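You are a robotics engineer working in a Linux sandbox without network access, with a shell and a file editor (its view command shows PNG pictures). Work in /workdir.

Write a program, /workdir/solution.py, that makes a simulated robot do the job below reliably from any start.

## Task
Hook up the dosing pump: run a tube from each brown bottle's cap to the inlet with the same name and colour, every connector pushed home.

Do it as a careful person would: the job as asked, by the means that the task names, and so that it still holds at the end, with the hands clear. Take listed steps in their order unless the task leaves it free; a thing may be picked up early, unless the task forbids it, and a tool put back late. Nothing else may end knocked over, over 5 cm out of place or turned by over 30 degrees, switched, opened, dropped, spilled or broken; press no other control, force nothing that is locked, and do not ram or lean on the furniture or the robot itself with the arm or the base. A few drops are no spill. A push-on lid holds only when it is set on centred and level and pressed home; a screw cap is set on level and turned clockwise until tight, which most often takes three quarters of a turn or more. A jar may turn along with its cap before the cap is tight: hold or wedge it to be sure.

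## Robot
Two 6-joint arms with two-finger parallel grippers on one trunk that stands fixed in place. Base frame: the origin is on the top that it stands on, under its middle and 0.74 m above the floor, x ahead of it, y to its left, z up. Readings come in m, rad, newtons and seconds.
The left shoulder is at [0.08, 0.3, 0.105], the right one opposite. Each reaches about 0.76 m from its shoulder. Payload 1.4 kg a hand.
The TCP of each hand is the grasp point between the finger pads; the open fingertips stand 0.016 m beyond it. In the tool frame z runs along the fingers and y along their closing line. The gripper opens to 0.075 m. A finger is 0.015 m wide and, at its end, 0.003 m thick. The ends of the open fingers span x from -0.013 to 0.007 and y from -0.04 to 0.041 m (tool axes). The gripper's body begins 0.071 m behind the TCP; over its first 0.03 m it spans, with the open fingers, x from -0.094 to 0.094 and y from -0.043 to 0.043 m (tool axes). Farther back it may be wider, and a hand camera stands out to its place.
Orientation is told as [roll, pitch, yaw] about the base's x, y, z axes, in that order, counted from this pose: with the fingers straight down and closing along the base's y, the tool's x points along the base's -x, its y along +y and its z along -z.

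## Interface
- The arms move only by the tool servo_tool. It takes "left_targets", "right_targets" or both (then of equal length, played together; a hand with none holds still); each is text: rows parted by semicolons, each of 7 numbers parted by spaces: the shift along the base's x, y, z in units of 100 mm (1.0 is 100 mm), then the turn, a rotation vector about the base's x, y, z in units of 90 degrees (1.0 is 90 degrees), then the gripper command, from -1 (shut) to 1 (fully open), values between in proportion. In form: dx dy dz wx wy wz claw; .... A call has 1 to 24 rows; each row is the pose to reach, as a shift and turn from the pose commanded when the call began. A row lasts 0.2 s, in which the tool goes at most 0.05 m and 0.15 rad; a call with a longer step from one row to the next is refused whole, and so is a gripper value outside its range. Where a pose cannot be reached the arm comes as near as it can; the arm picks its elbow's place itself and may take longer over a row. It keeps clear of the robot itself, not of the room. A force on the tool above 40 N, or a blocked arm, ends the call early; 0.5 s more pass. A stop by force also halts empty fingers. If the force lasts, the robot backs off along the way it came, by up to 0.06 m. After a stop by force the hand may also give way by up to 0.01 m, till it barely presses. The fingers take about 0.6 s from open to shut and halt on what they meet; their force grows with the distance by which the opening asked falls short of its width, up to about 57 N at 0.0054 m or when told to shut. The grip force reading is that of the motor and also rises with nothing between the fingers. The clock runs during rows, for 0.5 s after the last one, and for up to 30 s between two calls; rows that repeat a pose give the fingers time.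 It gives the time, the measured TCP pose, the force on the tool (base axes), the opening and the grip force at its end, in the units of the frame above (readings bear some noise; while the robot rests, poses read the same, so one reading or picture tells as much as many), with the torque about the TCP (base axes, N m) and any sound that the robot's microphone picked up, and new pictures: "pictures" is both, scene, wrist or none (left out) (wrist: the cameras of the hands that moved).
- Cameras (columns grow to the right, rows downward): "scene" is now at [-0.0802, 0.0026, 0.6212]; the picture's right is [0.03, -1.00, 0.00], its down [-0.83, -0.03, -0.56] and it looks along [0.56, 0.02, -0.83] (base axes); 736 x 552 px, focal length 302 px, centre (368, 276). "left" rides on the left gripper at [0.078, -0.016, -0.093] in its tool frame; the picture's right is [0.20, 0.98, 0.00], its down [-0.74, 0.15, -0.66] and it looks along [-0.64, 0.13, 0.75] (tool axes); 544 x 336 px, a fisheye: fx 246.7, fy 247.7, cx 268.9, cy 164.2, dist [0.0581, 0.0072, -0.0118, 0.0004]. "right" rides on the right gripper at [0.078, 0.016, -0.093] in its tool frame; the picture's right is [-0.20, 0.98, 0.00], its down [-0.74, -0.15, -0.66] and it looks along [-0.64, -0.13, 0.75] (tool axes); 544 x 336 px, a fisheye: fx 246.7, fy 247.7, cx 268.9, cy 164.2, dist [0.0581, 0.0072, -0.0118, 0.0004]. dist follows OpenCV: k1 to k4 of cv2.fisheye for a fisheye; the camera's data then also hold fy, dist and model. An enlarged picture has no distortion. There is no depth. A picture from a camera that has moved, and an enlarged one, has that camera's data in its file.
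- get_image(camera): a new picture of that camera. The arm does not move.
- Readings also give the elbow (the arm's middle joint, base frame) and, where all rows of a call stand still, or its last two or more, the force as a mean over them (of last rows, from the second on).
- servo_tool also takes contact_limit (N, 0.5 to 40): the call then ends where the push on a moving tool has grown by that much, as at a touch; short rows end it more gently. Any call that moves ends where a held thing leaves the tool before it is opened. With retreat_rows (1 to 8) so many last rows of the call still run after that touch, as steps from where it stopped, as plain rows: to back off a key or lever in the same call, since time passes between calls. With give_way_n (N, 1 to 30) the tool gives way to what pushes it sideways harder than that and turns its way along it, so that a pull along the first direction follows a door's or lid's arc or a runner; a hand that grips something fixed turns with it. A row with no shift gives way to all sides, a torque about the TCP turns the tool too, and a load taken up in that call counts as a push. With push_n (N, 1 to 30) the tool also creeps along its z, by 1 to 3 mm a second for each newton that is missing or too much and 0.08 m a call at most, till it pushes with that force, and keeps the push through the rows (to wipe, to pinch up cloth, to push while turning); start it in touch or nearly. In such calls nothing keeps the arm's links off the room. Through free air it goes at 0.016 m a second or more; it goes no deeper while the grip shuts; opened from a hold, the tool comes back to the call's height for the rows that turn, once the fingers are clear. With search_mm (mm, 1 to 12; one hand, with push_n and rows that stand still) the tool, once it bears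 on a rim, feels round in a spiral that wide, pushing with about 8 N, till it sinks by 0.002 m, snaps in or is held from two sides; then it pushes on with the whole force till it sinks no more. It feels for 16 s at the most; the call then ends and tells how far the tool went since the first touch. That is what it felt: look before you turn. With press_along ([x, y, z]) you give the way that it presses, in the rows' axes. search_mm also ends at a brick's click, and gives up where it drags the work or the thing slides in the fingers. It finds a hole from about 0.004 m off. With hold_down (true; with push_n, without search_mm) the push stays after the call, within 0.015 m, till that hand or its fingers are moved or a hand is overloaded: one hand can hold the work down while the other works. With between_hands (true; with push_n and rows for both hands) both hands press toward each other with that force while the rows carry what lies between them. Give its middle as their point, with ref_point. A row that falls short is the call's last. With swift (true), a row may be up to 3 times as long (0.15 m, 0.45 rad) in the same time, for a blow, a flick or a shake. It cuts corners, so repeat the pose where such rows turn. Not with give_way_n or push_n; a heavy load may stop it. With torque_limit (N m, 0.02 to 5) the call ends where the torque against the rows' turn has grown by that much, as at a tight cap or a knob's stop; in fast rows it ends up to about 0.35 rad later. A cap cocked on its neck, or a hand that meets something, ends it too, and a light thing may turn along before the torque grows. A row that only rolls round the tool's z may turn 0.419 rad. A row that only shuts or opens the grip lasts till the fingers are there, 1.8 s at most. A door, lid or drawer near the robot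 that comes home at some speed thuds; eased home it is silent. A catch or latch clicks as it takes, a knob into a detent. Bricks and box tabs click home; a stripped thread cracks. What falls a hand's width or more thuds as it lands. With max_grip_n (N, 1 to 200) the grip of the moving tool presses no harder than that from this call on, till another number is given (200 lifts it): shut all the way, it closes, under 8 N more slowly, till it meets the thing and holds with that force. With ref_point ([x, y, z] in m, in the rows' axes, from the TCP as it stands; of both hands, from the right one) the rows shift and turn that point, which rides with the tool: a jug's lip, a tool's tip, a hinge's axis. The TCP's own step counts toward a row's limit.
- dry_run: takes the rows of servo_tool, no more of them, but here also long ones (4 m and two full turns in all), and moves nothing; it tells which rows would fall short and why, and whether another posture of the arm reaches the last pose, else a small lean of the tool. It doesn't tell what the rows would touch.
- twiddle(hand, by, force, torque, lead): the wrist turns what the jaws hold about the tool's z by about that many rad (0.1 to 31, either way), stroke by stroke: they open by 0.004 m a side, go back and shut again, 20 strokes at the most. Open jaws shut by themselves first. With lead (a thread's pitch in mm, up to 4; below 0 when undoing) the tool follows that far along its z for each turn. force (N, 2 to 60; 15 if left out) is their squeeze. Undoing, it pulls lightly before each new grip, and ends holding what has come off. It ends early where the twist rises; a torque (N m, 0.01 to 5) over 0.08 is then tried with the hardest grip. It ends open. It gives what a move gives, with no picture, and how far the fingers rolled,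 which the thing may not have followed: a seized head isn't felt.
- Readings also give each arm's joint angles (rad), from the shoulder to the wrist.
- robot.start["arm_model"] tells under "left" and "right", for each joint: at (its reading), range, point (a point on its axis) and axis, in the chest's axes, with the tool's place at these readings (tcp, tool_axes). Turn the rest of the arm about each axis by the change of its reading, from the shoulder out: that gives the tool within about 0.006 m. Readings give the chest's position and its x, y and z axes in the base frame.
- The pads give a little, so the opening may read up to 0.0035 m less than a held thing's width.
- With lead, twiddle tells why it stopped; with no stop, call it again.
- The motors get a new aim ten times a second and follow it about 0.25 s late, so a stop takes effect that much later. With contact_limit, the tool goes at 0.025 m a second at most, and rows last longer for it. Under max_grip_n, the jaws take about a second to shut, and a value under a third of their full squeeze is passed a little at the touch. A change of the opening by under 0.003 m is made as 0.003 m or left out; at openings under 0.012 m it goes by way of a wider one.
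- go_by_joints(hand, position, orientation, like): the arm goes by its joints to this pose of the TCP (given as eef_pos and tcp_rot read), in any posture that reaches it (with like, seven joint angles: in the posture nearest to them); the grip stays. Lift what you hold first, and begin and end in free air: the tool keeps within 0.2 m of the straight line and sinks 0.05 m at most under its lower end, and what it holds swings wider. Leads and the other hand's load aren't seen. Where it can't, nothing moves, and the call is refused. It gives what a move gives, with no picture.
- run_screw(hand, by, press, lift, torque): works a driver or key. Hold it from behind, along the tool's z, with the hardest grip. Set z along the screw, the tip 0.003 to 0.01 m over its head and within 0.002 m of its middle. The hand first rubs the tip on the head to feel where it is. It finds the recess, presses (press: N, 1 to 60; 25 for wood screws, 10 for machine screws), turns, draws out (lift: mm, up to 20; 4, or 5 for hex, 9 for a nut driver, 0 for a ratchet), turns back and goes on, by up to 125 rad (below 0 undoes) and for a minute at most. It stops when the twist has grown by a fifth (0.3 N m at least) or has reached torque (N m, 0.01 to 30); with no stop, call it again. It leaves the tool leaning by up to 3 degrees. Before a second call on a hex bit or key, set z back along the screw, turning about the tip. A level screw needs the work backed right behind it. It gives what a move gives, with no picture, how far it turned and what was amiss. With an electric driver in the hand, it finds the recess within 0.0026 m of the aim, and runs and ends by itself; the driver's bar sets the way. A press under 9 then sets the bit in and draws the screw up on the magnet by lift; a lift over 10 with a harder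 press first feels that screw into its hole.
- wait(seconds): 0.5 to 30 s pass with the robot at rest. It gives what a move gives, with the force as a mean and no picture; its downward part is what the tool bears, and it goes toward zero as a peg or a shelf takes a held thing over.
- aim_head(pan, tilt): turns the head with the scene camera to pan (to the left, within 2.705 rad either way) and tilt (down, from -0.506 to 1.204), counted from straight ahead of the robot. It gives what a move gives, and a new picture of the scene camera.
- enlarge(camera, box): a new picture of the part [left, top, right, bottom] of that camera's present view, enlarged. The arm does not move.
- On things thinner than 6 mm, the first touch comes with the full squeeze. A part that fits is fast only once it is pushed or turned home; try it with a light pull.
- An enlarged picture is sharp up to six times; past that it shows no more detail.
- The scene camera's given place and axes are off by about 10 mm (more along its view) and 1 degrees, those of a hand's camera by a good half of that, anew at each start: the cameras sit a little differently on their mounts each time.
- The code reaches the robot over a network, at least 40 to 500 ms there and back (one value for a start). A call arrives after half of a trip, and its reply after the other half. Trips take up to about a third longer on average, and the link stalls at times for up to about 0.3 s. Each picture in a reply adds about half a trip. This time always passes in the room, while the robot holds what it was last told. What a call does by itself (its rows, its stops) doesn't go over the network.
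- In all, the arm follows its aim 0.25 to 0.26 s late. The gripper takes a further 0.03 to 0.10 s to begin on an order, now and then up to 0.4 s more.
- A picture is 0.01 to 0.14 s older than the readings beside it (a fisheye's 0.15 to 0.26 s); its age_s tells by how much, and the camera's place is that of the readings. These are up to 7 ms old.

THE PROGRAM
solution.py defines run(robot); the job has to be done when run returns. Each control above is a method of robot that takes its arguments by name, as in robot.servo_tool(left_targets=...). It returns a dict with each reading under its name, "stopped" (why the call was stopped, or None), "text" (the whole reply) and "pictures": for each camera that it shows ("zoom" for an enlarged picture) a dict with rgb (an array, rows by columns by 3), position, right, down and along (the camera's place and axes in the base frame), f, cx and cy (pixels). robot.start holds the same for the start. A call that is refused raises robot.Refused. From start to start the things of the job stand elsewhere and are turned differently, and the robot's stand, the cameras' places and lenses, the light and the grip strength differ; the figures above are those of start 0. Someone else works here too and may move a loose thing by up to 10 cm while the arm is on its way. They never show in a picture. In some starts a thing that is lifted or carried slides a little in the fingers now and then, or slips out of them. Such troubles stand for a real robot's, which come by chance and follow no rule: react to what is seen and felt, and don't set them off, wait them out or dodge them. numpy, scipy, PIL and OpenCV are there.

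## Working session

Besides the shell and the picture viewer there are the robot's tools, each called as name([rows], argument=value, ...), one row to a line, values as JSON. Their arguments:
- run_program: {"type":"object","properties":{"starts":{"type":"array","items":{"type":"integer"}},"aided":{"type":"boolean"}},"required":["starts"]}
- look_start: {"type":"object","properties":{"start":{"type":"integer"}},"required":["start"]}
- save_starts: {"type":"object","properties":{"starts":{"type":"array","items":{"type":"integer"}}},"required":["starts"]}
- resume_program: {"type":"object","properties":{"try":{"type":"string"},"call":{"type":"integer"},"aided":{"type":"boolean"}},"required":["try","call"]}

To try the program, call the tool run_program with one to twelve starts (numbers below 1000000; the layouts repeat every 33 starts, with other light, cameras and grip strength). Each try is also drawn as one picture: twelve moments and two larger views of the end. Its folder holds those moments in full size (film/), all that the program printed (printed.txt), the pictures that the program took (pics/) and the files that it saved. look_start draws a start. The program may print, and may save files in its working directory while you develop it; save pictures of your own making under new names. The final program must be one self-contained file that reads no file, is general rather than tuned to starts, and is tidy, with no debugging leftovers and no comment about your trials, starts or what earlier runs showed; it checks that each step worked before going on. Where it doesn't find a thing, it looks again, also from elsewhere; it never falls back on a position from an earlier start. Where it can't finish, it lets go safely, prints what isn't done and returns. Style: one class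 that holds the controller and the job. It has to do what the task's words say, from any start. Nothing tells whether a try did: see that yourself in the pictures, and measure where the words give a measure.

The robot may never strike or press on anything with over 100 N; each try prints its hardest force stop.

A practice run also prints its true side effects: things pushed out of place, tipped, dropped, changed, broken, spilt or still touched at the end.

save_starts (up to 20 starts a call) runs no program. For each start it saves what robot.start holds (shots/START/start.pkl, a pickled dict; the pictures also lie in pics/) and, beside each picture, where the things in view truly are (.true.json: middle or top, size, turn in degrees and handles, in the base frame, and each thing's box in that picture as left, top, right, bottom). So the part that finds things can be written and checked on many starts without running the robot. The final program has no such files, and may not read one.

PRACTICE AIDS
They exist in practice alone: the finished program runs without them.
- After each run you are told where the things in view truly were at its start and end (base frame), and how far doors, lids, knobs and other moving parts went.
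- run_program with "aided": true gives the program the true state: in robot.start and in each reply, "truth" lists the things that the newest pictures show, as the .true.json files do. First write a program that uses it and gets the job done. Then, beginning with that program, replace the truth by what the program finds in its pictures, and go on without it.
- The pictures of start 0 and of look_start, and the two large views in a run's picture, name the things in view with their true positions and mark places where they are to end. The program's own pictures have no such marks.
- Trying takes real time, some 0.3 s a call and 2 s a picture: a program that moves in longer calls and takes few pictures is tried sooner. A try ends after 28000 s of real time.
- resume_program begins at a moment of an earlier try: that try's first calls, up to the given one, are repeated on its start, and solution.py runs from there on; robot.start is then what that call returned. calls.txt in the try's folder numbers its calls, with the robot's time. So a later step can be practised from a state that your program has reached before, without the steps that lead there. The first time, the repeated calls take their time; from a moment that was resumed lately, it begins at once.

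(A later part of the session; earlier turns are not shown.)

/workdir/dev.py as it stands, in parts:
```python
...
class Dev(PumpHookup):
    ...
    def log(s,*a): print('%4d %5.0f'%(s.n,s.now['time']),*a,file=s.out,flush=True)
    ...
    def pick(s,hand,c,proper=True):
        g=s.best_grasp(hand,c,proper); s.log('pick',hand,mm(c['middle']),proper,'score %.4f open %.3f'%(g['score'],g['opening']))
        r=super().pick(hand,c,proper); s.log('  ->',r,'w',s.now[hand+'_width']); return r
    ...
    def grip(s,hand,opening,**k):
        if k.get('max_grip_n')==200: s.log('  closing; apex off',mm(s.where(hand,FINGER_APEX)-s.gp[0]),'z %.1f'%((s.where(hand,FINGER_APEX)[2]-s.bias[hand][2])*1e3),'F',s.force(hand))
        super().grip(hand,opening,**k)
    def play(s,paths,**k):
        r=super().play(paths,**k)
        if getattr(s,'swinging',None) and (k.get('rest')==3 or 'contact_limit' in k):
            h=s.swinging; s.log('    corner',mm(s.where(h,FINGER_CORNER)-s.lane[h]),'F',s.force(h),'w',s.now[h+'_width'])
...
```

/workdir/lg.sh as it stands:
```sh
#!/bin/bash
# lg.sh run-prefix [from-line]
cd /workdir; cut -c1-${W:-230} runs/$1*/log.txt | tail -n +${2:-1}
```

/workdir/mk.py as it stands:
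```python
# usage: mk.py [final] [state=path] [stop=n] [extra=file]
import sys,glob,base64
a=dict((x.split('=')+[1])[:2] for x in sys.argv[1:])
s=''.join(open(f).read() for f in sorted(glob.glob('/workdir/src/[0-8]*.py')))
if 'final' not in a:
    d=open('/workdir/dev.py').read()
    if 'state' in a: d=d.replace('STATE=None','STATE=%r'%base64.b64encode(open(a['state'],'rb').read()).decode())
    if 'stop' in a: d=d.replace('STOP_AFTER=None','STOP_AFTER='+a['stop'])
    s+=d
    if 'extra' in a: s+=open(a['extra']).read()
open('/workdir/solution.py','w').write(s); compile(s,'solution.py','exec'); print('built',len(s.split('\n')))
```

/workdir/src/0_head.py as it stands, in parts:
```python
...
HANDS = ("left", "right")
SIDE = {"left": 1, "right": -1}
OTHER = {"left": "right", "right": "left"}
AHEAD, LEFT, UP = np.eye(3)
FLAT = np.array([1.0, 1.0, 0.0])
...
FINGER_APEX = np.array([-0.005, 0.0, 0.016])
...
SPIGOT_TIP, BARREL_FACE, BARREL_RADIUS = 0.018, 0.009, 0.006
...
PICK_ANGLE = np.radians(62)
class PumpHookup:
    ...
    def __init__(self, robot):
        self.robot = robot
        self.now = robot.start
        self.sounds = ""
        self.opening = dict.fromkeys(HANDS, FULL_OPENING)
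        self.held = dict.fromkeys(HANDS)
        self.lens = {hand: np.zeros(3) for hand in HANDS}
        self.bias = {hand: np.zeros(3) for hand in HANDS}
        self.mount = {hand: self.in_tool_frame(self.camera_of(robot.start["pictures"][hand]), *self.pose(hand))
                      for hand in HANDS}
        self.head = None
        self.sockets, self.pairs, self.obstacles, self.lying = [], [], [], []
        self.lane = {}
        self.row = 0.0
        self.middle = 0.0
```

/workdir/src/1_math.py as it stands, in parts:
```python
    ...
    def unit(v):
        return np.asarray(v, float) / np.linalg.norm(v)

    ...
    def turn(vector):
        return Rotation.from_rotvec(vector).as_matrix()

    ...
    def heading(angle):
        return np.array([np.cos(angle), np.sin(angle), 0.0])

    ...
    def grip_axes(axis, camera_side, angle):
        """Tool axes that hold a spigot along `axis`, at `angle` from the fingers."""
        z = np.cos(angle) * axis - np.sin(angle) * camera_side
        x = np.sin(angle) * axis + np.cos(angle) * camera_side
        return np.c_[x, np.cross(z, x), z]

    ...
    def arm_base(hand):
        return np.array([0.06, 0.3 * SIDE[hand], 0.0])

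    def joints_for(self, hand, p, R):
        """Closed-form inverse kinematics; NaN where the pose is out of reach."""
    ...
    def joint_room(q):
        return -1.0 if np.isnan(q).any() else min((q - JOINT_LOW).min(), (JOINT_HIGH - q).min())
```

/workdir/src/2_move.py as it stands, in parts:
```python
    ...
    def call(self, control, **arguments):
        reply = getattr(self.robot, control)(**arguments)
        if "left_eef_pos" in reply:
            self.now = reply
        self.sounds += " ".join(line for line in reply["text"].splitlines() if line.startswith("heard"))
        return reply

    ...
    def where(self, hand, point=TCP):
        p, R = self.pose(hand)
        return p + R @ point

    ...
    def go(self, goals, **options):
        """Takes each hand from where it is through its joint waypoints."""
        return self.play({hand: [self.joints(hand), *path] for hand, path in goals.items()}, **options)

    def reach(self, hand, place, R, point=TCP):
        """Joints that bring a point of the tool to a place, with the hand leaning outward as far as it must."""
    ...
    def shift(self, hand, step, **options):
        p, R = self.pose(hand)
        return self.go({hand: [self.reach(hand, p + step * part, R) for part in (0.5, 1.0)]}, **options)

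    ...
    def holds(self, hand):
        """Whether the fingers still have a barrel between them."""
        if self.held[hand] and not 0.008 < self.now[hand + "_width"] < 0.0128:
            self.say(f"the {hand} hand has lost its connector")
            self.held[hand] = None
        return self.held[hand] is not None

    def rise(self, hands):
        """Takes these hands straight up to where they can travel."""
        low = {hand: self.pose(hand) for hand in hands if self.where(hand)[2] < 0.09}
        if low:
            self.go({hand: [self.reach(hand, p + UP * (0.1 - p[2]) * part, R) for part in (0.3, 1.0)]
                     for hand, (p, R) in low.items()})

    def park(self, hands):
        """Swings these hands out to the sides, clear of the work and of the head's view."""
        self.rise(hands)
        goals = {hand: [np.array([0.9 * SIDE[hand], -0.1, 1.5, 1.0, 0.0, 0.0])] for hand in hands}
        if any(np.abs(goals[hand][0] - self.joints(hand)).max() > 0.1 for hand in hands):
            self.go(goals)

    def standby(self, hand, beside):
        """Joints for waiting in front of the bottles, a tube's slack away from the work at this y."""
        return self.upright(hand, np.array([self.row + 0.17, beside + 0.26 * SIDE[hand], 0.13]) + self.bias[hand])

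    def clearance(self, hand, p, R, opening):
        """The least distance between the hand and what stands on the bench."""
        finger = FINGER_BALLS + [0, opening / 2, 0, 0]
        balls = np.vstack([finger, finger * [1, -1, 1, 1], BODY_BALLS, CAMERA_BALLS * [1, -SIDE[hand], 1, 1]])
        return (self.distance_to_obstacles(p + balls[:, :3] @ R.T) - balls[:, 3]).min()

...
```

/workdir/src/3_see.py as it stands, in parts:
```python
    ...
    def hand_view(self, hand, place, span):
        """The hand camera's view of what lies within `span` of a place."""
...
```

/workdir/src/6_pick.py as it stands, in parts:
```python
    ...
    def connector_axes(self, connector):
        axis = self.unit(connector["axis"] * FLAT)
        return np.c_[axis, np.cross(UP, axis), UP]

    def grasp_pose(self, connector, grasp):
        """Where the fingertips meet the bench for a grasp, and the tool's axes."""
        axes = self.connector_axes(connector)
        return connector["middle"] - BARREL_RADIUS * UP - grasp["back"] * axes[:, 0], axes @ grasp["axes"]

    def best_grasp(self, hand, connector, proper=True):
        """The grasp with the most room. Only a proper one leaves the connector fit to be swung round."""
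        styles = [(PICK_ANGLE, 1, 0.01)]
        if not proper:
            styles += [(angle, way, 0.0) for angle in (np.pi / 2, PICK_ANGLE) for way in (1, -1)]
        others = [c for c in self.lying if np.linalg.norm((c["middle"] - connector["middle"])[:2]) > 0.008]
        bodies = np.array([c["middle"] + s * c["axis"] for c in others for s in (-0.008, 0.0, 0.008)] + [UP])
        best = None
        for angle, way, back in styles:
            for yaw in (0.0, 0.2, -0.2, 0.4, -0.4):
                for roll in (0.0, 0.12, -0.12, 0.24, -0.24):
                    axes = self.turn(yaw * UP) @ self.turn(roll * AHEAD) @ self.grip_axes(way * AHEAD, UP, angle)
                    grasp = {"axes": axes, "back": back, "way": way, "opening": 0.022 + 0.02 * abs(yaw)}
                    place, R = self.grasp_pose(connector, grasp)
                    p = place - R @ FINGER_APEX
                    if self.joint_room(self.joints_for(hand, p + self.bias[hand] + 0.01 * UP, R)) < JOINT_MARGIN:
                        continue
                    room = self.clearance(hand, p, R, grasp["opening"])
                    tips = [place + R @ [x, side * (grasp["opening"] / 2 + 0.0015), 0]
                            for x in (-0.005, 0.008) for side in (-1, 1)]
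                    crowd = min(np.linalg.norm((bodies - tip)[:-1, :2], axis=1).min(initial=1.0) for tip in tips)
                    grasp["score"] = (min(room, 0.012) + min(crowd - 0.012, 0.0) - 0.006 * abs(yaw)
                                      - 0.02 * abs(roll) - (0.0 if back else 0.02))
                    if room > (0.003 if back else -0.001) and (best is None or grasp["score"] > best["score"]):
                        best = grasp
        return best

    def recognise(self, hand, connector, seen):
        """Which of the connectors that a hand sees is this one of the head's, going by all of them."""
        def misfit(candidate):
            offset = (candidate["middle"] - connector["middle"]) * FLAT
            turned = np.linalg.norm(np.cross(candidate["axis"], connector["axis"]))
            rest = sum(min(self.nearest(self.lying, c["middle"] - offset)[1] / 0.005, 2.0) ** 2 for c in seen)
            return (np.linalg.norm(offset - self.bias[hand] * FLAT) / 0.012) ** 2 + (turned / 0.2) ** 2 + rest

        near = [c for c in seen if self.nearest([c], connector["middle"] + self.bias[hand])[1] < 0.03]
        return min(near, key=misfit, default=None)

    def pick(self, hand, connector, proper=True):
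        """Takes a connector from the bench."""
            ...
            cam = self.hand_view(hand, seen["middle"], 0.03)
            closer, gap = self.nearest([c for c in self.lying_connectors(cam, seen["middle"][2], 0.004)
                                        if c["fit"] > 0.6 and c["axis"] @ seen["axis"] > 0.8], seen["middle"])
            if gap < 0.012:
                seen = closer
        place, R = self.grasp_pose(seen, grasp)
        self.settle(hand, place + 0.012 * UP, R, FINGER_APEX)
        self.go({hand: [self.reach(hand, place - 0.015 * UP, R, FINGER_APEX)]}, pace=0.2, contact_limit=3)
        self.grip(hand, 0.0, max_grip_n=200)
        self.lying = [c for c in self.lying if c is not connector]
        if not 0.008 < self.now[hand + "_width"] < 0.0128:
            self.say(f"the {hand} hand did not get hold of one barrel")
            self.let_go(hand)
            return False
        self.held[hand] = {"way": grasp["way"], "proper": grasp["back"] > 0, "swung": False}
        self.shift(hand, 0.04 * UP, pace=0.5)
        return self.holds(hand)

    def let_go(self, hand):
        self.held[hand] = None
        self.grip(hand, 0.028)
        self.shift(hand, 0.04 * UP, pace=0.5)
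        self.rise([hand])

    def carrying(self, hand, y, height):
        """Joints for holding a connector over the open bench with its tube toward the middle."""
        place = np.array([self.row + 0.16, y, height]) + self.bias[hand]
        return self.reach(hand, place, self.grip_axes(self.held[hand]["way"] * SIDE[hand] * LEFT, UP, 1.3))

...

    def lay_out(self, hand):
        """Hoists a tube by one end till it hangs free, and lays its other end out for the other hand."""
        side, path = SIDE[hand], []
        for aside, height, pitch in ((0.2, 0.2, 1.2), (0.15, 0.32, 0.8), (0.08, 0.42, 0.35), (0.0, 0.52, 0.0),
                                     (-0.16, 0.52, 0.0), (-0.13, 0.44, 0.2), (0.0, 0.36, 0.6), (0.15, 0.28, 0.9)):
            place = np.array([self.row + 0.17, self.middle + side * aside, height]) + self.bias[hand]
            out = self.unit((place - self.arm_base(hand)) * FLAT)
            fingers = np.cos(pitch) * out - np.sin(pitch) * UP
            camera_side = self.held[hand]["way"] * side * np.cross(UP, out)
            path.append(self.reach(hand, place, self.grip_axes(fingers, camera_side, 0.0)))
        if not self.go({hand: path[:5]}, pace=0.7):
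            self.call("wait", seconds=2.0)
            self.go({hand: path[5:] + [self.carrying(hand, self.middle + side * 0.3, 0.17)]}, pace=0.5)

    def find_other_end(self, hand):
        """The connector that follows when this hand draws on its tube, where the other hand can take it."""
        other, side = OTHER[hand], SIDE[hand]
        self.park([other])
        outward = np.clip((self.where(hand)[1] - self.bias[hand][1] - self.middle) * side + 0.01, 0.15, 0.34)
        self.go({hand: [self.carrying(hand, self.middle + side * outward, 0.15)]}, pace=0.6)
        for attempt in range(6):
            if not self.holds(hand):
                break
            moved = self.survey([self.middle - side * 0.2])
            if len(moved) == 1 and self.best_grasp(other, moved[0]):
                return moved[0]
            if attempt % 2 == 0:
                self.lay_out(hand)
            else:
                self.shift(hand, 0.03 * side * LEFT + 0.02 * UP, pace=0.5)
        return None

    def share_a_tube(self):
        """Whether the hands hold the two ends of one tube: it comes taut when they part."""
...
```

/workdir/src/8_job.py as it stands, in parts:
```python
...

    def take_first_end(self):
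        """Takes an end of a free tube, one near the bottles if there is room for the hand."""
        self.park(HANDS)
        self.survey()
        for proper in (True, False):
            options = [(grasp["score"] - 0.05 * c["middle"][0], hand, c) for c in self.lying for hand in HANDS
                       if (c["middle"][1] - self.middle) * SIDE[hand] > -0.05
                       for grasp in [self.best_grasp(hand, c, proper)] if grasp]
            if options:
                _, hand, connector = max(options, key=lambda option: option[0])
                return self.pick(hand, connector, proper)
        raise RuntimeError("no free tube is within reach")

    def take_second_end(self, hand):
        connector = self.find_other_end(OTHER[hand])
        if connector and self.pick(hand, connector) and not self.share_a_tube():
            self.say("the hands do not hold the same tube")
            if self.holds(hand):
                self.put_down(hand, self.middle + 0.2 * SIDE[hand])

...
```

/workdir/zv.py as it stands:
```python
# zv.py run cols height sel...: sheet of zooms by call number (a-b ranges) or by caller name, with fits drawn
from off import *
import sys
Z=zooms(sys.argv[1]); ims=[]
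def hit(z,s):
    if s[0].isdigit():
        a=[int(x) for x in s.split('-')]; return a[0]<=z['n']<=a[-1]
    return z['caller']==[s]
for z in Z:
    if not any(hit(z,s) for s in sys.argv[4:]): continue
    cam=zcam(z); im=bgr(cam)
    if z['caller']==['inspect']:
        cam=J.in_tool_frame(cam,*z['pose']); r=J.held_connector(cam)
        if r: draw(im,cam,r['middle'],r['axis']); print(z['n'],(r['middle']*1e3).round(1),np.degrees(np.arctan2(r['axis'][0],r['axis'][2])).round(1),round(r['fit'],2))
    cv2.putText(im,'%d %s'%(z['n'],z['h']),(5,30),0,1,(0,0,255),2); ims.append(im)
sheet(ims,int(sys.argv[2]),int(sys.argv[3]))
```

```bash
cd /workdir; W=170 ./lg.sh 037 9 | grep -v -e survey -e corner | head -150
```

```text
  36    57 --- step 0
  38    57 pick right (249.8 -265.1 5.9) True score 0.0108 open 0.026
  51    75   closing; apex off (-0.7 -0.0 -1.2) z 6.0 F [ 0.  -0.5  0. ]
  53    78   -> True w 0.0102
  53    78 --- step 1
  55    80 lay_out right
  61   100 pick left (273.6 202.0 6.0) True score 0.0072 open 0.030
  73   116   closing; apex off (0.2 -0.1 3.8) z -0.2 F [ 0.   1.  -0.3]
  74   118 SAY the left hand did not get hold of one barrel
  77   122   -> False w 0.028
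  77   122 --- step 2
  80   127 pick left (263.4 198.5 6.0) True score 0.0027 open 0.030
  91   142   closing; apex off (0.4 -0.7 5.1) z 0.2 F [0.4 0.6 0.3]
  92   144 SAY the left hand did not get hold of one barrel
  95   148   -> False w 0.028
  95   148 --- step 3
  98   153 pick left (259.3 192.9 6.0) True score 0.0006 open 0.030
 108   167   closing; apex off (-0.9 -0.4 4.7) z -0.4 F [-0.3  0.2  0.6]
 109   168 SAY the left hand did not get hold of one barrel
 112   173   -> False w 0.028
 112   173 --- step 4
 115   178 pick left (254.1 191.2 6.0) True score -0.0041 open 0.030
 128   195   closing; apex off (1.2 -0.8 4.6) z -0.2 F [ 1.  -0.3  0.8]
 129   196 SAY the left hand did not get hold of one barrel
 132   200   -> False w 0.028
 132   200 --- step 5
 135   206 lay_out right
 141   226 pick left (263.9 197.3 6.0) True score 0.0028 open 0.030
 151   240   closing; apex off (-1.0 0.2 5.6) z 0.5 F [-0.3 -1.  -0.5]
 152   241 SAY the left hand did not get hold of one barrel
 155   246   -> False w 0.028
 155   246 --- step 6
 158   251 lay_out right
 164   272 pick left (266.6 202.9 6.0) True score 0.0048 open 0.030
 173   285   closing; apex off (-0.8 1.3 5.0) z -0.2 F [-0.9  0.4 -0.3]
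 174   286 SAY the left hand did not get hold of one barrel
 177   291   -> False w 0.028
 177   291 --- step 7
 180   297 pick left (264.1 201.4 6.0) True score 0.0048 open 0.030
 192   313   closing; apex off (0.1 -0.2 3.4) z -1.1 F [ 0.2 -0.7  0.7]
 193   314 SAY the left hand did not get hold of one barrel
 196   319   -> False w 0.028
 196   319 --- step 8
 199   324 pick left (256.9 194.7 5.9) True score -0.0004 open 0.030
 212   341   closing; apex off (1.1 -1.2 4.6) z -0.4 F [ 1.4 -0.1 -0.4]
 213   343 SAY the left hand did not get hold of one barrel
 216   347   -> False w 0.028
 216   347 --- step 9
 219   352 lay_out right
 225   372 pick left (264.9 196.4 6.0) True score 0.0038 open 0.030
 237   389   closing; apex off (-0.3 -0.3 5.4) z 0.8 F [0.1 0.9 0.4]
 238   390 SAY the left hand did not get hold of one barrel
 241   394   -> False w 0.028
 241   394 --- step 10
 244   400 pick left (263.2 195.9 6.0) True score 0.0019 open 0.030
 255   415   closing; apex off (-1.6 0.6 5.8) z 0.6 F [0.3 0.1 0.1]
 256   416 SAY the left hand did not get hold of one barrel
 259   421   -> False w 0.028
 259   421 --- step 11
 262   426 lay_out right
 268   446 pick left (262.2 196.7 6.0) True score 0.0016 open 0.030
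 279   461   closing; apex off (-2.5 1.0 6.7) z 1.7 F [ 0.9 -0.9  0.1]
 280   463 SAY the left hand did not get hold of one barrel
 283   467   -> False w 0.028
 283   467 --- step 12
 286   472 lay_out right
 292   493 pick left (265.7 195.9 6.0) True score 0.0041 open 0.030
 304   509   closing; apex off (0.7 -0.5 6.2) z 1.4 F [0.3 0.2 0.1]
 305   510 SAY the left hand did not get hold of one barrel
 308   514   -> False w 0.028
 308   514 --- step 13
 311   520 pick left (264.0 194.9 6.0) True score 0.0019 open 0.030
 323   536   closing; apex off (1.6 -1.2 6.1) z 0.8 F [-0.1 -0.2  0.5]
 324   538 SAY the left hand did not get hold of one barrel
 327   542   -> False w 0.028
 327   542 --- step 14
 330   547 pick left (261.4 185.9 6.0) True score 0.0003 open 0.030
 342   564   closing; apex off (2.0 -1.1 5.7) z 0.9 F [ 0.2 -0.6  1.4]
 343   565 SAY the left hand did not get hold of one barrel
 346   569   -> False w 0.028
 346   569 --- step 15
 349   574 pick left (259.6 179.2 6.0) True score -0.0029 open 0.026
 362   592   closing; apex off (2.7 -0.7 4.5) z -0.5 F [ 1.3 -1.1  0.9]
 363   593 SAY the left hand did not get hold of one barrel
 366   598   -> False w 0.028
 366   598 --- step 16
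 369   604 pick left (265.4 162.9 6.0) True score 0.0074 open 0.022
 383   623   closing; apex off (2.0 -2.0 2.1) z -2.4 F [-0.4  0.1 -0.6]
 384   624 SAY the left hand did not get hold of one barrel
 387   628   -> False w 0.0282
 387   628 --- step 17
 390   634 lay_out right
 396   654 pick left (260.6 195.7 6.0) True score 0.0002 open 0.030
 409   672   closing; apex off (0.3 0.3 5.5) z 0.8 F [-1.1  0.3 -0.8]
 410   674 SAY the left hand did not get hold of one barrel
 413   678   -> False w 0.028
 413   678 --- step 18
 416   683 pick left (260.7 195.2 6.0) True score -0.0001 open 0.030
 429   700   closing; apex off (1.3 -0.4 5.5) z 0.6 F [-0.1  0.9 -0.2]
 430   702 SAY the left hand did not get hold of one barrel
 433   706   -> False w 0.028
 433   706 --- step 19
 436   711 pick left (258.3 192.6 5.9) True score -0.0023 open 0.030
 448   727   closing; apex off (0.2 -1.1 5.9) z 0.3 F [-0.8  0.1  0.5]
 449   729 SAY the left hand did not get hold of one barrel
 452   733   -> False w 0.028
 452   733 --- step 20
 455   738 lay_out right
 461   758 pick left (265.8 193.9 6.0) True score 0.0041 open 0.030
 474   776   closing; apex off (-0.0 0.3 6.7) z 1.6 F [ 0.5  0.5 -0.4]
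 475   777 SAY the left hand did not get hold of one barrel
 478   781   -> False w 0.028
 478   781 --- step 21
 481   787 pick left (260.8 192.7 5.9) True score -0.0016 open 0.030
 493   803   closing; apex off (-0.7 0.6 5.6) z 0.6 F [-0.5  0.1  0.4]
 494   804 SAY the left hand did not get hold of one barrel
 497   808   -> False w 0.028
 497   808 --- step 22
 500   814 lay_out right
 506   834 pick left (265.8 197.9 6.0) True score 0.0042 open 0.030
 517   849   closing; apex off (-1.0 0.1 6.7) z 1.6 F [-0.5  0.6  0.2]
 518   851 SAY the left hand did not get hold of one barrel
 521   855   -> False w 0.028
 521   855 --- step 23
 524   860 pick left (258.8 196.5 5.9) True score -0.0011 open 0.030
 533   873   closing; apex off (0.2 -0.8 5.2) z 0.3 F [-0.4 -0.2  0.7]
 534   875 SAY the left hand did not get hold of one barrel
 537   879   -> False w 0.028
 537   879 SAY giving up: a tube could not be hooked up
 537   879 put_down right
 538   881    TXT right hand out of reach, approached as far as the arm can: row 7 (row 7: the arm would meet the other arm; short by 0.006 m and 0.0 rad)
 539   882    TXT right hand out of reach, approached as far as the arm can: row 1 (row 1: the arm would meet the other arm; short by 0.008 m and 0.0 rad)
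 542   890 SAY not done: 4 of the four tubes are not hooked up
```

```bash
cd /workdir && python3 zv.py 037 6 300 61-95 370-384
```

```text
(no output)
```

View /workdir/v/a.png

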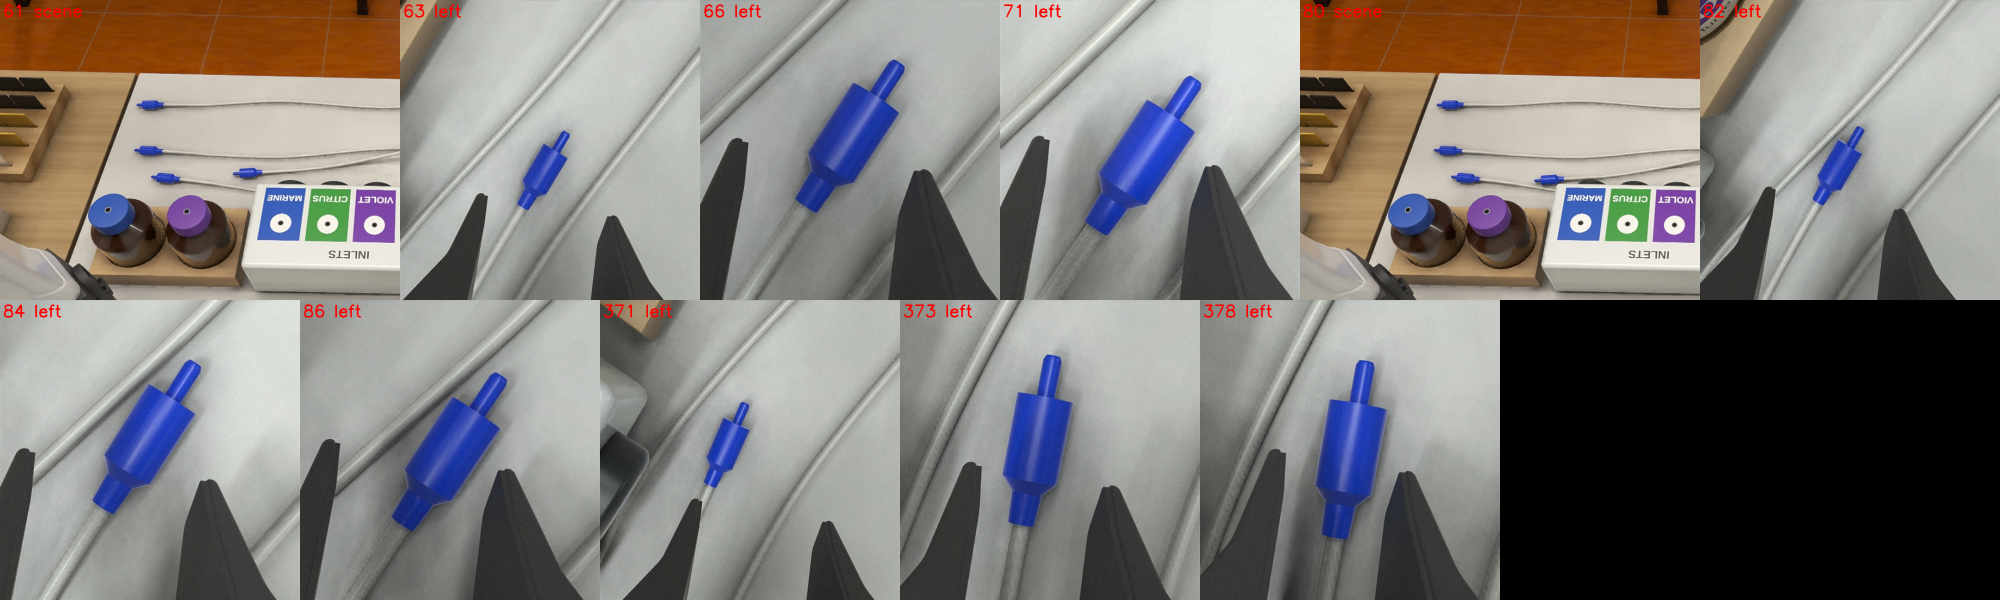

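```bash
cd /workdir && python3 - <<'E'
s=open('dev.py').read()
s=s.replace('''        super().grip(hand,opening,**k)
''','''        super().grip(hand,opening,**k)
        if k.get('max_grip_n')==200 and not 0.008<s.now[hand+'_width']<0.0128:
            s.log('  bad width',s.now[hand+'_width'],s.now[hand+'_finger_force']); s.hand_view(hand,s.where(hand,FINGER_APEX),0.03)
''')
s=s.replace("'score %.4f open %.3f'%(g['score'],g['opening'])","'score %.4f open %.3f roll %.2f'%(g['score'],g['opening'],g['axes'][2,1])")
open('dev.py','w').write(s)
E
ls runs/037_start0 | grep state | head -3; python3 mk.py state=runs/037_start0/state_53.pkl stop=3
```

```text
state_112.pkl
state_132.pkl
state_155.pkl
built 1161
```

resume_program(try="runs/037_start0", call=53, aided=true)

```text
start 0: the program ran to its end; ended at 152 s after 47 calls; force stops 0; side effects: feed tube a is still touched; picture: runs/038_start0/film.png
truly, at the start (base frame, m): feed tube middle [0.398, 0.099, 0.003]; tube connector middle [0.41, -0.148, 0.006], turned 3.0 degrees; tube connector middle [0.387, 0.345, 0.006], turned -177.0 degrees; feed tube middle [0.255, -0.028, 0.004]; tube connector middle [0.269, -0.275, 0.006], turned 2.0 degrees; tube connector middle [0.227, 0.217, 0.006], turned -170.0 degrees; feed tube middle [0.317, 0.08, 0.003]; tube connector middle [0.321, -0.167, 0.006], turned 1.0 degrees; tube connector middle [0.312, 0.327, 0.006], turned -179.0 degrees; feed tube middle [0.251, 0.049, 0.003]; tube connector middle [0.232, -0.197, 0.006], turned -5.0 degrees; tube connector middle [0.271, 0.295, 0.006], turned 176.0 degrees; catch bottle middle [0.3, -0.383, 0.046], turned 90.0 degrees; catch bottle middle [0.3, -0.467, 0.046], turned 90.0 degrees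; marine feed bottle middle [0.175, 0.295, 0.055], turned 90.0 degrees; black divider middle [0.395, 0.525, 0.03], turned 90.0 degrees
truly, at the end (base frame, m): feed tube middle [0.398, 0.099, 0.003]; tube connector middle [0.41, -0.148, 0.006], turned 3.0 degrees; tube connector middle [0.387, 0.345, 0.006], turned -177.0 degrees; feed tube middle [0.308, -0.044, 0.051]; tube connector middle [0.34, -0.262, 0.136], turned 3.0 degrees; tube connector middle [0.26, 0.185, 0.006], turned -165.0 degrees; feed tube middle [0.316, 0.082, 0.003]; tube connector middle [0.321, -0.165, 0.006], turned 1.0 degrees; tube connector middle [0.312, 0.329, 0.006], turned 180.0 degrees; feed tube middle [0.248, 0.049, 0.003]; tube connector middle [0.232, -0.197, 0.006], turned -5.0 degrees; tube connector middle [0.27, 0.295, 0.006], turned 170.0 degrees; violet feed bottle middle [0.175, 0.215, 0.055], turned 90.0 degrees; marine feed bottle middle [0.175, 0.295, 0.055], turned 90.0 degrees; dosing pump middle [0.184, 0.049, 0.039], turned 90.0 degrees; catch bottle middle [0.3, -0.383, 0.046], turned 90.0 degrees
the left hand did not get hold of one barrel
the left hand did not get hold of one barrel
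stopped early
```

```bash
cd /workdir && W=170 ./lg.sh 038 | grep -v -e survey -e corner | head -50; python3 zv.py 038 5 400 62-100
```

```text
  53    78 --- step 1
  55    80 lay_out right
  61   100 pick left (271.1 199.1 6.0) True score 0.0060 open 0.026 roll -0.24
  72   116   closing; apex off (-0.9 0.1 3.7) z -1.1 F [ 0.8  0.  -0.8]
  73   117   bad width 0.0 43.6
  74   117 SAY the left hand did not get hold of one barrel
  77   121   -> False w 0.028
  77   121 --- step 2
  80   127 pick left (257.9 193.9 6.0) True score 0.0003 open 0.030 roll -0.24
  95   146   closing; apex off (-0.8 0.7 3.2) z -1.0 F [-0.2  0.7  0.9]
  96   147   bad width 0.0 44.4
  97   147 SAY the left hand did not get hold of one barrel
 100   152   -> False w 0.028
 100   152 --- step 3
```

View /workdir/v/a.png

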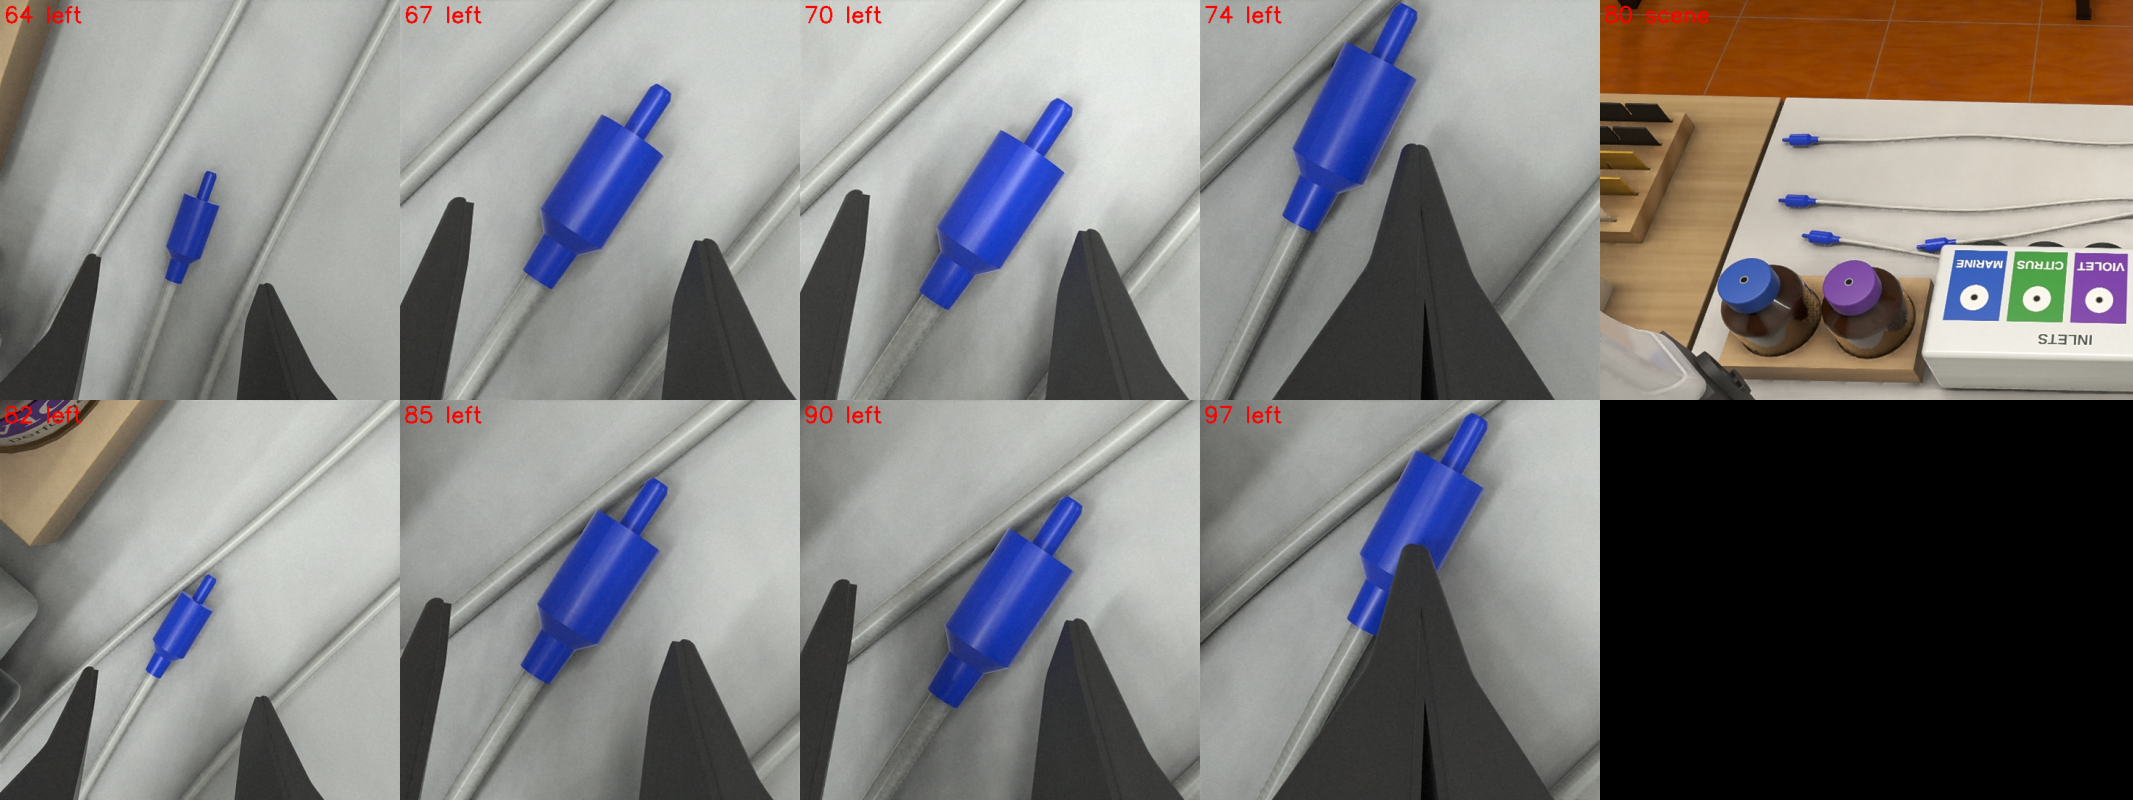

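```bash
cd /workdir && python3 - <<'E'
s=open('src/6_pick.py').read()
s=s.replace('''        axes = self.connector_axes(connector)
        return connector["middle"] - BARREL_RADIUS * UP - grasp["back"] * axes[:, 0], axes @ grasp["axes"]
''','''        axes = self.connector_axes(connector)
        return connector["middle"] + axes @ grasp["apex"], axes @ grasp["axes"]
''')
old=s[s.index("    def best_grasp"):s.index("    def recognise")]
new='''    def best_grasp(self, hand, connector, proper=True):
        """The grasp with the most room. Only a proper one leaves the connector fit to be swung round."""
        styles = [(PICK_ANGLE, 1, 0.0, True)]
        if not proper:
            styles += [(np.pi / 2, way, roll, False) for way in (1, -1) for roll in (0.0, 0.12, -0.12)]
        others = [c for c in self.lying if np.linalg.norm((c["middle"] - connector["middle"])[:2]) > 0.008]
        bodies = np.reshape([c["middle"] + s * c["axis"] for c in others for s in (-0.008, 0.0, 0.008)], (-1, 3))
        options = []
        for angle, way, roll, fit in styles:
            for yaw in (0.0, 0.2, -0.2, 0.4, -0.4):
                grasp = {"axes": self.turn(yaw * UP) @ self.turn(roll * AHEAD) @ self.grip_axes(way * AHEAD, UP, angle),
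                         "apex": -BARREL_RADIUS * UP - (0.004 * (AHEAD + self.heading(yaw)) if fit else 0.0),
                         "way": way, "proper": fit, "opening": 0.02 + 0.015 * abs(yaw)}
                place, R = self.grasp_pose(connector, grasp)
                p = place - R @ FINGER_APEX
                if self.joint_room(self.joints_for(hand, p + self.bias[hand] + 0.01 * UP, R)) < 0.02:
                    continue
                room = self.clearance(hand, p, R, grasp["opening"])
                tips = [place + R @ [x, side * (grasp["opening"] / 2 + 0.0015), 0]
                        for x in (-0.005, 0.008) for side in (-1, 1)]
                crowd = min(np.linalg.norm((bodies - tip)[:, :2], axis=1).min(initial=0.012) for tip in tips)
                if room > (0.003 if fit else -0.001):
                    options.append(dict(grasp, score=min(room, 0.012) + crowd - 0.006 * abs(yaw) - 0.05 * abs(roll)
                                        - (0.0 if fit else 0.02)))
        return max(options, key=lambda option: option["score"], default=None)

'''
s=s.replace(old,new)
s=s.replace('''        self.grip(hand, 0.0, max_grip_n=200)
        self.lying''','''        self.opening[hand] = 0.015
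        self.shift(hand, -0.002 * UP, rest=1)
        self.grip(hand, 0.0, max_grip_n=200)
        self.lying''')
s=s.replace('"proper": grasp["back"] > 0','"proper": grasp["proper"]')
s=s.replace('''        self.rise([hand])
        spots = [np.array''','''        self.make_room(hand, y)
        spots = [np.array''')
old=s[s.index("    def lay_out"):s.index("    def find_other_end")]
new='''    def lay_out(self, hand):
        """Hoists a tube by one end till it hangs free, and lays its other end out for the other hand."""
        side, path = SIDE[hand], []
        beyond = [c["middle"][0] for c in self.lying if (c["middle"][1] - self.middle) * side < 0]
        x = max(self.row + np.arange(0.14, 0.2, 0.01), key=lambda x: np.abs(np.subtract(beyond, x)).min(initial=0.03))
        for aside, height, pitch in ((0.2, 0.2, 1.2), (0.15, 0.32, 0.8), (0.08, 0.42, 0.35), (0.02, 0.52, 0.0),
                                     (-0.1, 0.52, 0.0), (-0.08, 0.44, 0.2), (0.04, 0.36, 0.6), (0.18, 0.28, 0.9)):
            place = np.array([x, self.middle + side * aside, height]) + self.bias[hand]
            out = self.unit((place - self.arm_base(hand)) * FLAT)
            fingers, outward = np.cos(pitch) * out - np.sin(pitch) * UP, side * np.cross(UP, out)
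            path.append(self.reach(hand, place + 0.05 * outward,
                                   self.grip_axes(fingers, self.held[hand]["way"] * outward, 0.0)))
        if not self.go({hand: path[:5]}, pace=0.7):
            self.call("wait", seconds=2.0)
            self.go({hand: path[5:] + [self.carrying(hand, self.middle + side * 0.32, 0.17)]}, pace=0.5)

'''
s=s.replace(old,new)
s=s.replace('''    def find_other_end(self, hand):
        """The connector that follows when this hand draws on its tube, where the other hand can take it."""
''','''    def find_other_end(self, hand, afresh):
        """The connector that follows when this hand draws on its tube, where the other hand can take it."""
''').replace('''        for attempt in range(6):
            if not self.holds(hand):
                break
            moved''','''        for attempt in range(6):
            if not self.holds(hand):
                break
            moved''').replace("if len(moved) == 1 and self.best_grasp(other, moved[0]):","if len(moved) == 1 and self.best_grasp(other, moved[0]) and (attempt or not afresh):")
open('src/6_pick.py','w').write(s)

s=open('src/2_move.py').read()
s=s.replace('''    def clearance(self''','''    def make_room(self, hand, y):
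        """Gets the other hand out of the way of this one's work at this y."""
        other = OTHER[hand]
        self.rise(HANDS)
        if not self.held[other]:
            self.park([other])
        elif (y - self.where(other)[1]) * SIDE[hand] < 0.24:
            self.go({other: [self.standby(other, y)]}, pace=0.7)

    def clearance(self''')
open('src/2_move.py','w').write(s)

s=open('src/8_job.py').read()
s=s.replace('''            options = [(grasp["score"] - 0.05 * c["middle"][0], hand, c) for c in self.lying for hand in HANDS
                       if (c["middle"][1] - self.middle) * SIDE[hand] > -0.05
                       for grasp in [self.best_grasp(hand, c, proper)] if grasp]
            if options:
                _, hand, connector = max(options, key=lambda option: option[0])
                return self.pick(hand, connector, proper)
''','''            options = [(grasp["score"] - 0.05 * c["middle"][0] - 0.02 * self.misses_near(c), hand, c)
                       for c in self.lying for hand in HANDS if (c["middle"][1] - self.middle) * SIDE[hand] > -0.05
                       for grasp in [self.best_grasp(hand, c, proper)] if grasp]
            if options:
                _, hand, connector = max(options, key=lambda option: option[0])
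                if not self.pick(hand, connector, proper):
                    self.misses.append(connector)
                return
''').replace('''    def take_first_end(self):''','''    def misses_near(self, connector):
        return sum(np.linalg.norm(c["middle"] - connector["middle"]) < 0.02 for c in self.misses)

    def take_first_end(self):''')
s=s.replace('''        connector = self.find_other_end(OTHER[hand])
        if connector and self.pick(hand, connector) and not self.share_a_tube():
''','''        holder = self.held[OTHER[hand]]
        connector = self.find_other_end(OTHER[hand], afresh=holder.pop("missed", False))
        if not (connector and self.pick(hand, connector)):
            holder["missed"] = True
        elif not self.share_a_tube():
''')
open('src/8_job.py','w').write(s)
s=open('src/0_head.py').read()
s=s.replace("self.sockets, self.pairs, self.obstacles, self.lying = [], [], [], []","self.sockets, self.pairs, self.obstacles, self.lying, self.misses = [], [], [], [], []")
open('src/0_head.py','w').write(s)
E
python3 mk.py stop=9
```

```text
built 1181
```

run_program(starts=[0], aided=true)

```text
start 0: the program ran to its end; ended at 384 s after 236 calls; force stops 0; side effects: feed tube a is still touched; feed tube b is still touched; feed tube is still touched; picture: runs/039_start0/film.png
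truly, at the start (base frame, m): feed tube middle [0.398, 0.099, 0.003]; tube connector middle [0.41, -0.148, 0.006], turned 3.0 degrees; tube connector middle [0.387, 0.345, 0.006], turned -177.0 degrees; feed tube middle [0.255, -0.028, 0.004]; tube connector middle [0.269, -0.275, 0.006], turned 2.0 degrees; tube connector middle [0.227, 0.217, 0.006], turned -170.0 degrees; feed tube middle [0.317, 0.08, 0.003]; tube connector middle [0.321, -0.167, 0.006], turned 1.0 degrees; tube connector middle [0.312, 0.327, 0.006], turned -179.0 degrees; feed tube middle [0.251, 0.049, 0.003]; tube connector middle [0.232, -0.197, 0.006], turned -5.0 degrees; tube connector middle [0.271, 0.295, 0.006], turned 176.0 degrees; catch bottle middle [0.3, -0.383, 0.046], turned 90.0 degrees; catch bottle middle [0.3, -0.467, 0.046], turned 90.0 degrees; marine feed bottle middle [0.175, 0.295, 0.055], turned 90.0 degrees; black divider middle [0.395, 0.525, 0.03], turned 90.0 degrees
truly, at the end (base frame, m): feed tube middle [0.398, 0.099, 0.003]; tube connector middle [0.41, -0.148, 0.006], turned 3.0 degrees; tube connector middle [0.387, 0.345, 0.006], turned -177.0 degrees; feed tube middle [0.376, -0.143, 0.182]; tube connector middle [0.355, -0.287, 0.111], turned -68.0 degrees; tube connector middle [0.264, -0.022, 0.171], turned -67.0 degrees; feed tube middle [0.319, 0.08, 0.003]; tube connector middle [0.321, -0.167, 0.006], turned 1.0 degrees; tube connector middle [0.312, 0.327, 0.006], turned -180.0 degrees; feed tube middle [0.252, 0.048, 0.003]; tube connector middle [0.232, -0.198, 0.006], turned -6.0 degrees; tube connector middle [0.27, 0.294, 0.006], turned 176.0 degrees; catch bottle middle [0.3, -0.383, 0.046], turned 90.0 degrees; dosing pump middle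 [0.184, 0.049, 0.039], turned 90.0 degrees; amber feed bottle middle [0.175, -0.115, 0.055], turned 90.0 degrees; catch bottle middle [0.3, -0.467, 0.046], turned 90.0 degrees
the left hand has lost its connector
stopped early
```

```bash
cd /workdir; W=170 ./lg.sh 039 9 | grep -v -e survey -e corner | head -90
```

```text
  36    58 --- step 0
  38    58 pick right (249.7 -265.1 5.9) True score 0.0228 open 0.023 roll 0.00
  52    77   closing; apex off (-0.0 -0.3 -1.5) z 5.5 F [1.1 1.1 1.6]
  54    79   -> True w 0.0102
  54    79 --- step 1
  56    81 lay_out right
  62   101 pick left (322.0 141.7 5.9) True score 0.0216 open 0.026 roll 0.00
  78   122   closing; apex off (1.0 -1.3 -1.0) z -1.9 F [-0.3 -0.5  0.4]
  80   125   -> True w 0.01
  83   133   span 0.470 [ 0.4 -0.2  0.3] [-0.1  0.2 -0.4]
  84   134 share True
  84   134 --- step 2
  84   134 swing left 0.21
  92   147 STOP stopped in row 3 (left hand): the held thing left the tool; the commanded pose is now the measured one
  99   158 SAY the left hand has lost its connector
  99   158 --- step 3
 102   164 pick left (236.3 297.4 6.0) True score 0.0240 open 0.020 roll 0.00
 114   179   closing; apex off (-2.7 0.4 2.4) z -1.3 F [ 0.1 -0.9  1.1]
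 116   183   -> True w 0.0104
 119   192   span 0.475 [-0.4 -0.5  0.4] [ 0.   1.1 -0.3]
 120   193 share True
 120   193 --- step 4
 120   193 swing left 0.21
 136   218   inspect left True ('(-2.3 -1.3 16.8)', np.float64(16.9), np.float64(0.4), np.float64(0.68)) w 0.0104
 136   218 --- step 5
 136   218 swing right 0.21
 151   239   inspect right True ('(-4.0 -0.5 21.5)', np.float64(15.3), np.float64(0.0), np.float64(0.53)) w 0.0104
 151   239 --- step 6
 152   239 plug left inlet (165.8 -18.3 78.0) az 180
 156   246   inspect left True ('(-3.3 -1.1 19.1)', np.float64(17.5), np.float64(0.3), np.float64(0.68)) w 0.0104
 157   246   sight left inlet guess (171.0 -38.5 78.4) ('(-9.5 -12.4 11.3)', array([-2.2,  4.7]))
 159   248   sight left inlet guess (161.4 -51.0 89.7) ('(0.4 0.4 -2.7)', array([-0.4,  4.4]))
 164   252   sight left inlet guess (161.9 -50.6 87.0) ('(1.2 1.4 0.1)', array([0.2, 4.3]))
 168   256   over hole (-0.3 0.1 3.0) q [-1.32  0.23  1.56  1.21  0.27 -1.3 ] true (175.0 -27.0 101.0) yaw -68.0 tilt 2
 170   259     press 5 tip (-0.8 0.3 -3.3) F [-0.3 -1.5  4.9] rot [-0.2  0.  -0. ]
 171   276    TXT the left tool went since the first touch: [0.0, 0.0003, -0.0003]
 172   278     press 8 tip (-0.6 -0.1 -3.8) F [-0.2  0.3  5.5] rot [-1.  -0.1  0.1]
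 173   280     press 13 tip (-2.8 1.4 -5.4) F [ 1.2 -0.1 12. ] rot [ 0.6  0.7 -0. ]
 174   281     press 17 tip (-2.3 2.3 -6.3) F [-0.5 -1.8 19.9] rot [ 0.7  0.5 -0. ]
 175   282     press 20 tip (-2.9 -0.3 -5.9) F [-0.8 -1.1 21. ] rot [-0.3  0.3 -0. ]
 176   284     press 23 tip (-4.5 -0.3 -6.7) F [-0.6  1.2 23.2] rot [-0.2  0.4 -0. ]
 177   285     press 26 tip (-5.9 1.9 -9.5) F [ 0.9  0.8 23.6] rot [ 0.5  0.4 -0.2]
 178   287     press 29 tip (-5.7 3.8 -12.4) F [ 0.  -2.2 28.9] rot [1.1 0.3 0.1]
 179   289     press 14 tip (-3.1 -1.4 -4.4) F [-0.8  2.  15.6] rot [-1.7 -1.3  0.5]
 180   291     press 0 tip (-2.8 -10.3 1.4) F [-0.1  0.9 -0.1] rot [-3.4 -0.8  0.5]
 182   294 --- step 7
 183   294 plug left inlet (165.8 -18.3 78.0) az 180
 187   298   inspect left True ('(-3.4 -1.2 18.9)', np.float64(17.9), np.float64(0.2), np.float64(0.68)) w 0.0104
 188   298   sight left inlet guess (171.0 -38.5 78.4) ('(-10.6 -12.7 12.0)', array([-2.4,  4.5]))
 191   301   sight left inlet guess (160.4 -51.3 90.4) ('(1.8 0.7 -4.1)', array([-1.3,  4.1]))
 194   303   sight left inlet guess (162.3 -50.6 86.4) ('(0.8 1.6 0.6)', array([0.2, 4.4]))
 197   307   over hole (-0.2 0.2 3.3) q [-1.32  0.22  1.56  1.2   0.29 -1.31] true (175.0 -27.0 101.0) yaw -68.0 tilt 1
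 199   309     press 5 tip (-0.4 -0.1 -3.0) F [-0.8  0.   7. ] rot [-0.4  0.   0. ]
 200   326    TXT the left tool went since the first touch: [0.0, 0.0003, -0.0002]
 201   327     press 5 tip (-1.7 -1.8 -2.6) F [-0.2  1.1  1.3] rot [-1.5  0.2 -0.2]
 202   329     press 0 tip (-4.3 0.7 -3.2) F [-0.1  0.6  0.9] rot [ 0.3  0.9 -0.2]
 204   331 --- step 8
 205   331 plug left inlet (165.8 -18.3 78.0) az 180
 209   335   inspect left True ('(-2.8 -1.0 19.1)', np.float64(18.2), np.float64(0.4), np.float64(0.66)) w 0.0104
 210   335   sight left inlet guess (171.0 -38.5 78.4) ('(-11.1 -12.5 12.3)', array([-2.3,  3.8]))
 213   338   sight left inlet guess (159.9 -51.1 90.8) ('(1.6 0.0 -3.9)', array([-0.6,  3.9]))
 218   343   sight left inlet guess (161.5 -51.0 86.8) ('(1.4 1.9 0.1)', array([0.3, 4.5]))
 222   347   over hole (0.4 0.4 2.4) q [-1.32  0.22  1.57  1.19  0.28 -1.31] true (176.0 -27.0 100.0) yaw -68.0 tilt 2
 224   350     press 5 tip (-3.2 -1.0 -3.2) F [0.7 0.7 3.6] rot [-0.4  0.5 -0.3]
 225   367    TXT the left tool went since the first touch: [-0.0001, 0.0004, -0.0001]
 226   369     press 8 tip (-4.9 -0.4 -4.4) F [0.2 0.4 7.4] rot [-0.2  0.9 -0.4]
 227   370     press 13 tip (-6.1 0.5 -5.1) F [ 1.  -0.9 13.9] rot [ 0.2  1.  -0.5]
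 228   372     press 17 tip (-4.9 0.3 -5.5) F [ 0.4 -1.3 18.7] rot [ 0.2  0.  -0.2]
 229   373     press 20 tip (-3.8 -1.0 -5.7) F [ 0.2  1.6 19.4] rot [-0.2 -0.4  0.2]
 230   375     press 23 tip (-5.2 3.2 -8.5) F [-1.2 -0.1 22.9] rot [1.1 0.  0. ]
 231   376     press 26 tip (-6.7 3.2 -11.2) F [ 0.6 -2.3 25.7] rot [ 0.8  0.3 -0.1]
 232   378     press 29 tip (-5.4 1.1 -11.5) F [-1.2  0.4 29.9] rot [-0.7 -0.2  0.2]
 233   380     press 15 tip (-3.6 -2.0 -4.1) F [ 0.5  1.7 13.1] rot [-1.5 -0.7  0.3]
 234   381     press 0 tip (-3.0 -10.1 3.4) F [-0.6  0.6 -0.7] rot [-3.  -0.1  0.7]
 236   384 --- step 9
```

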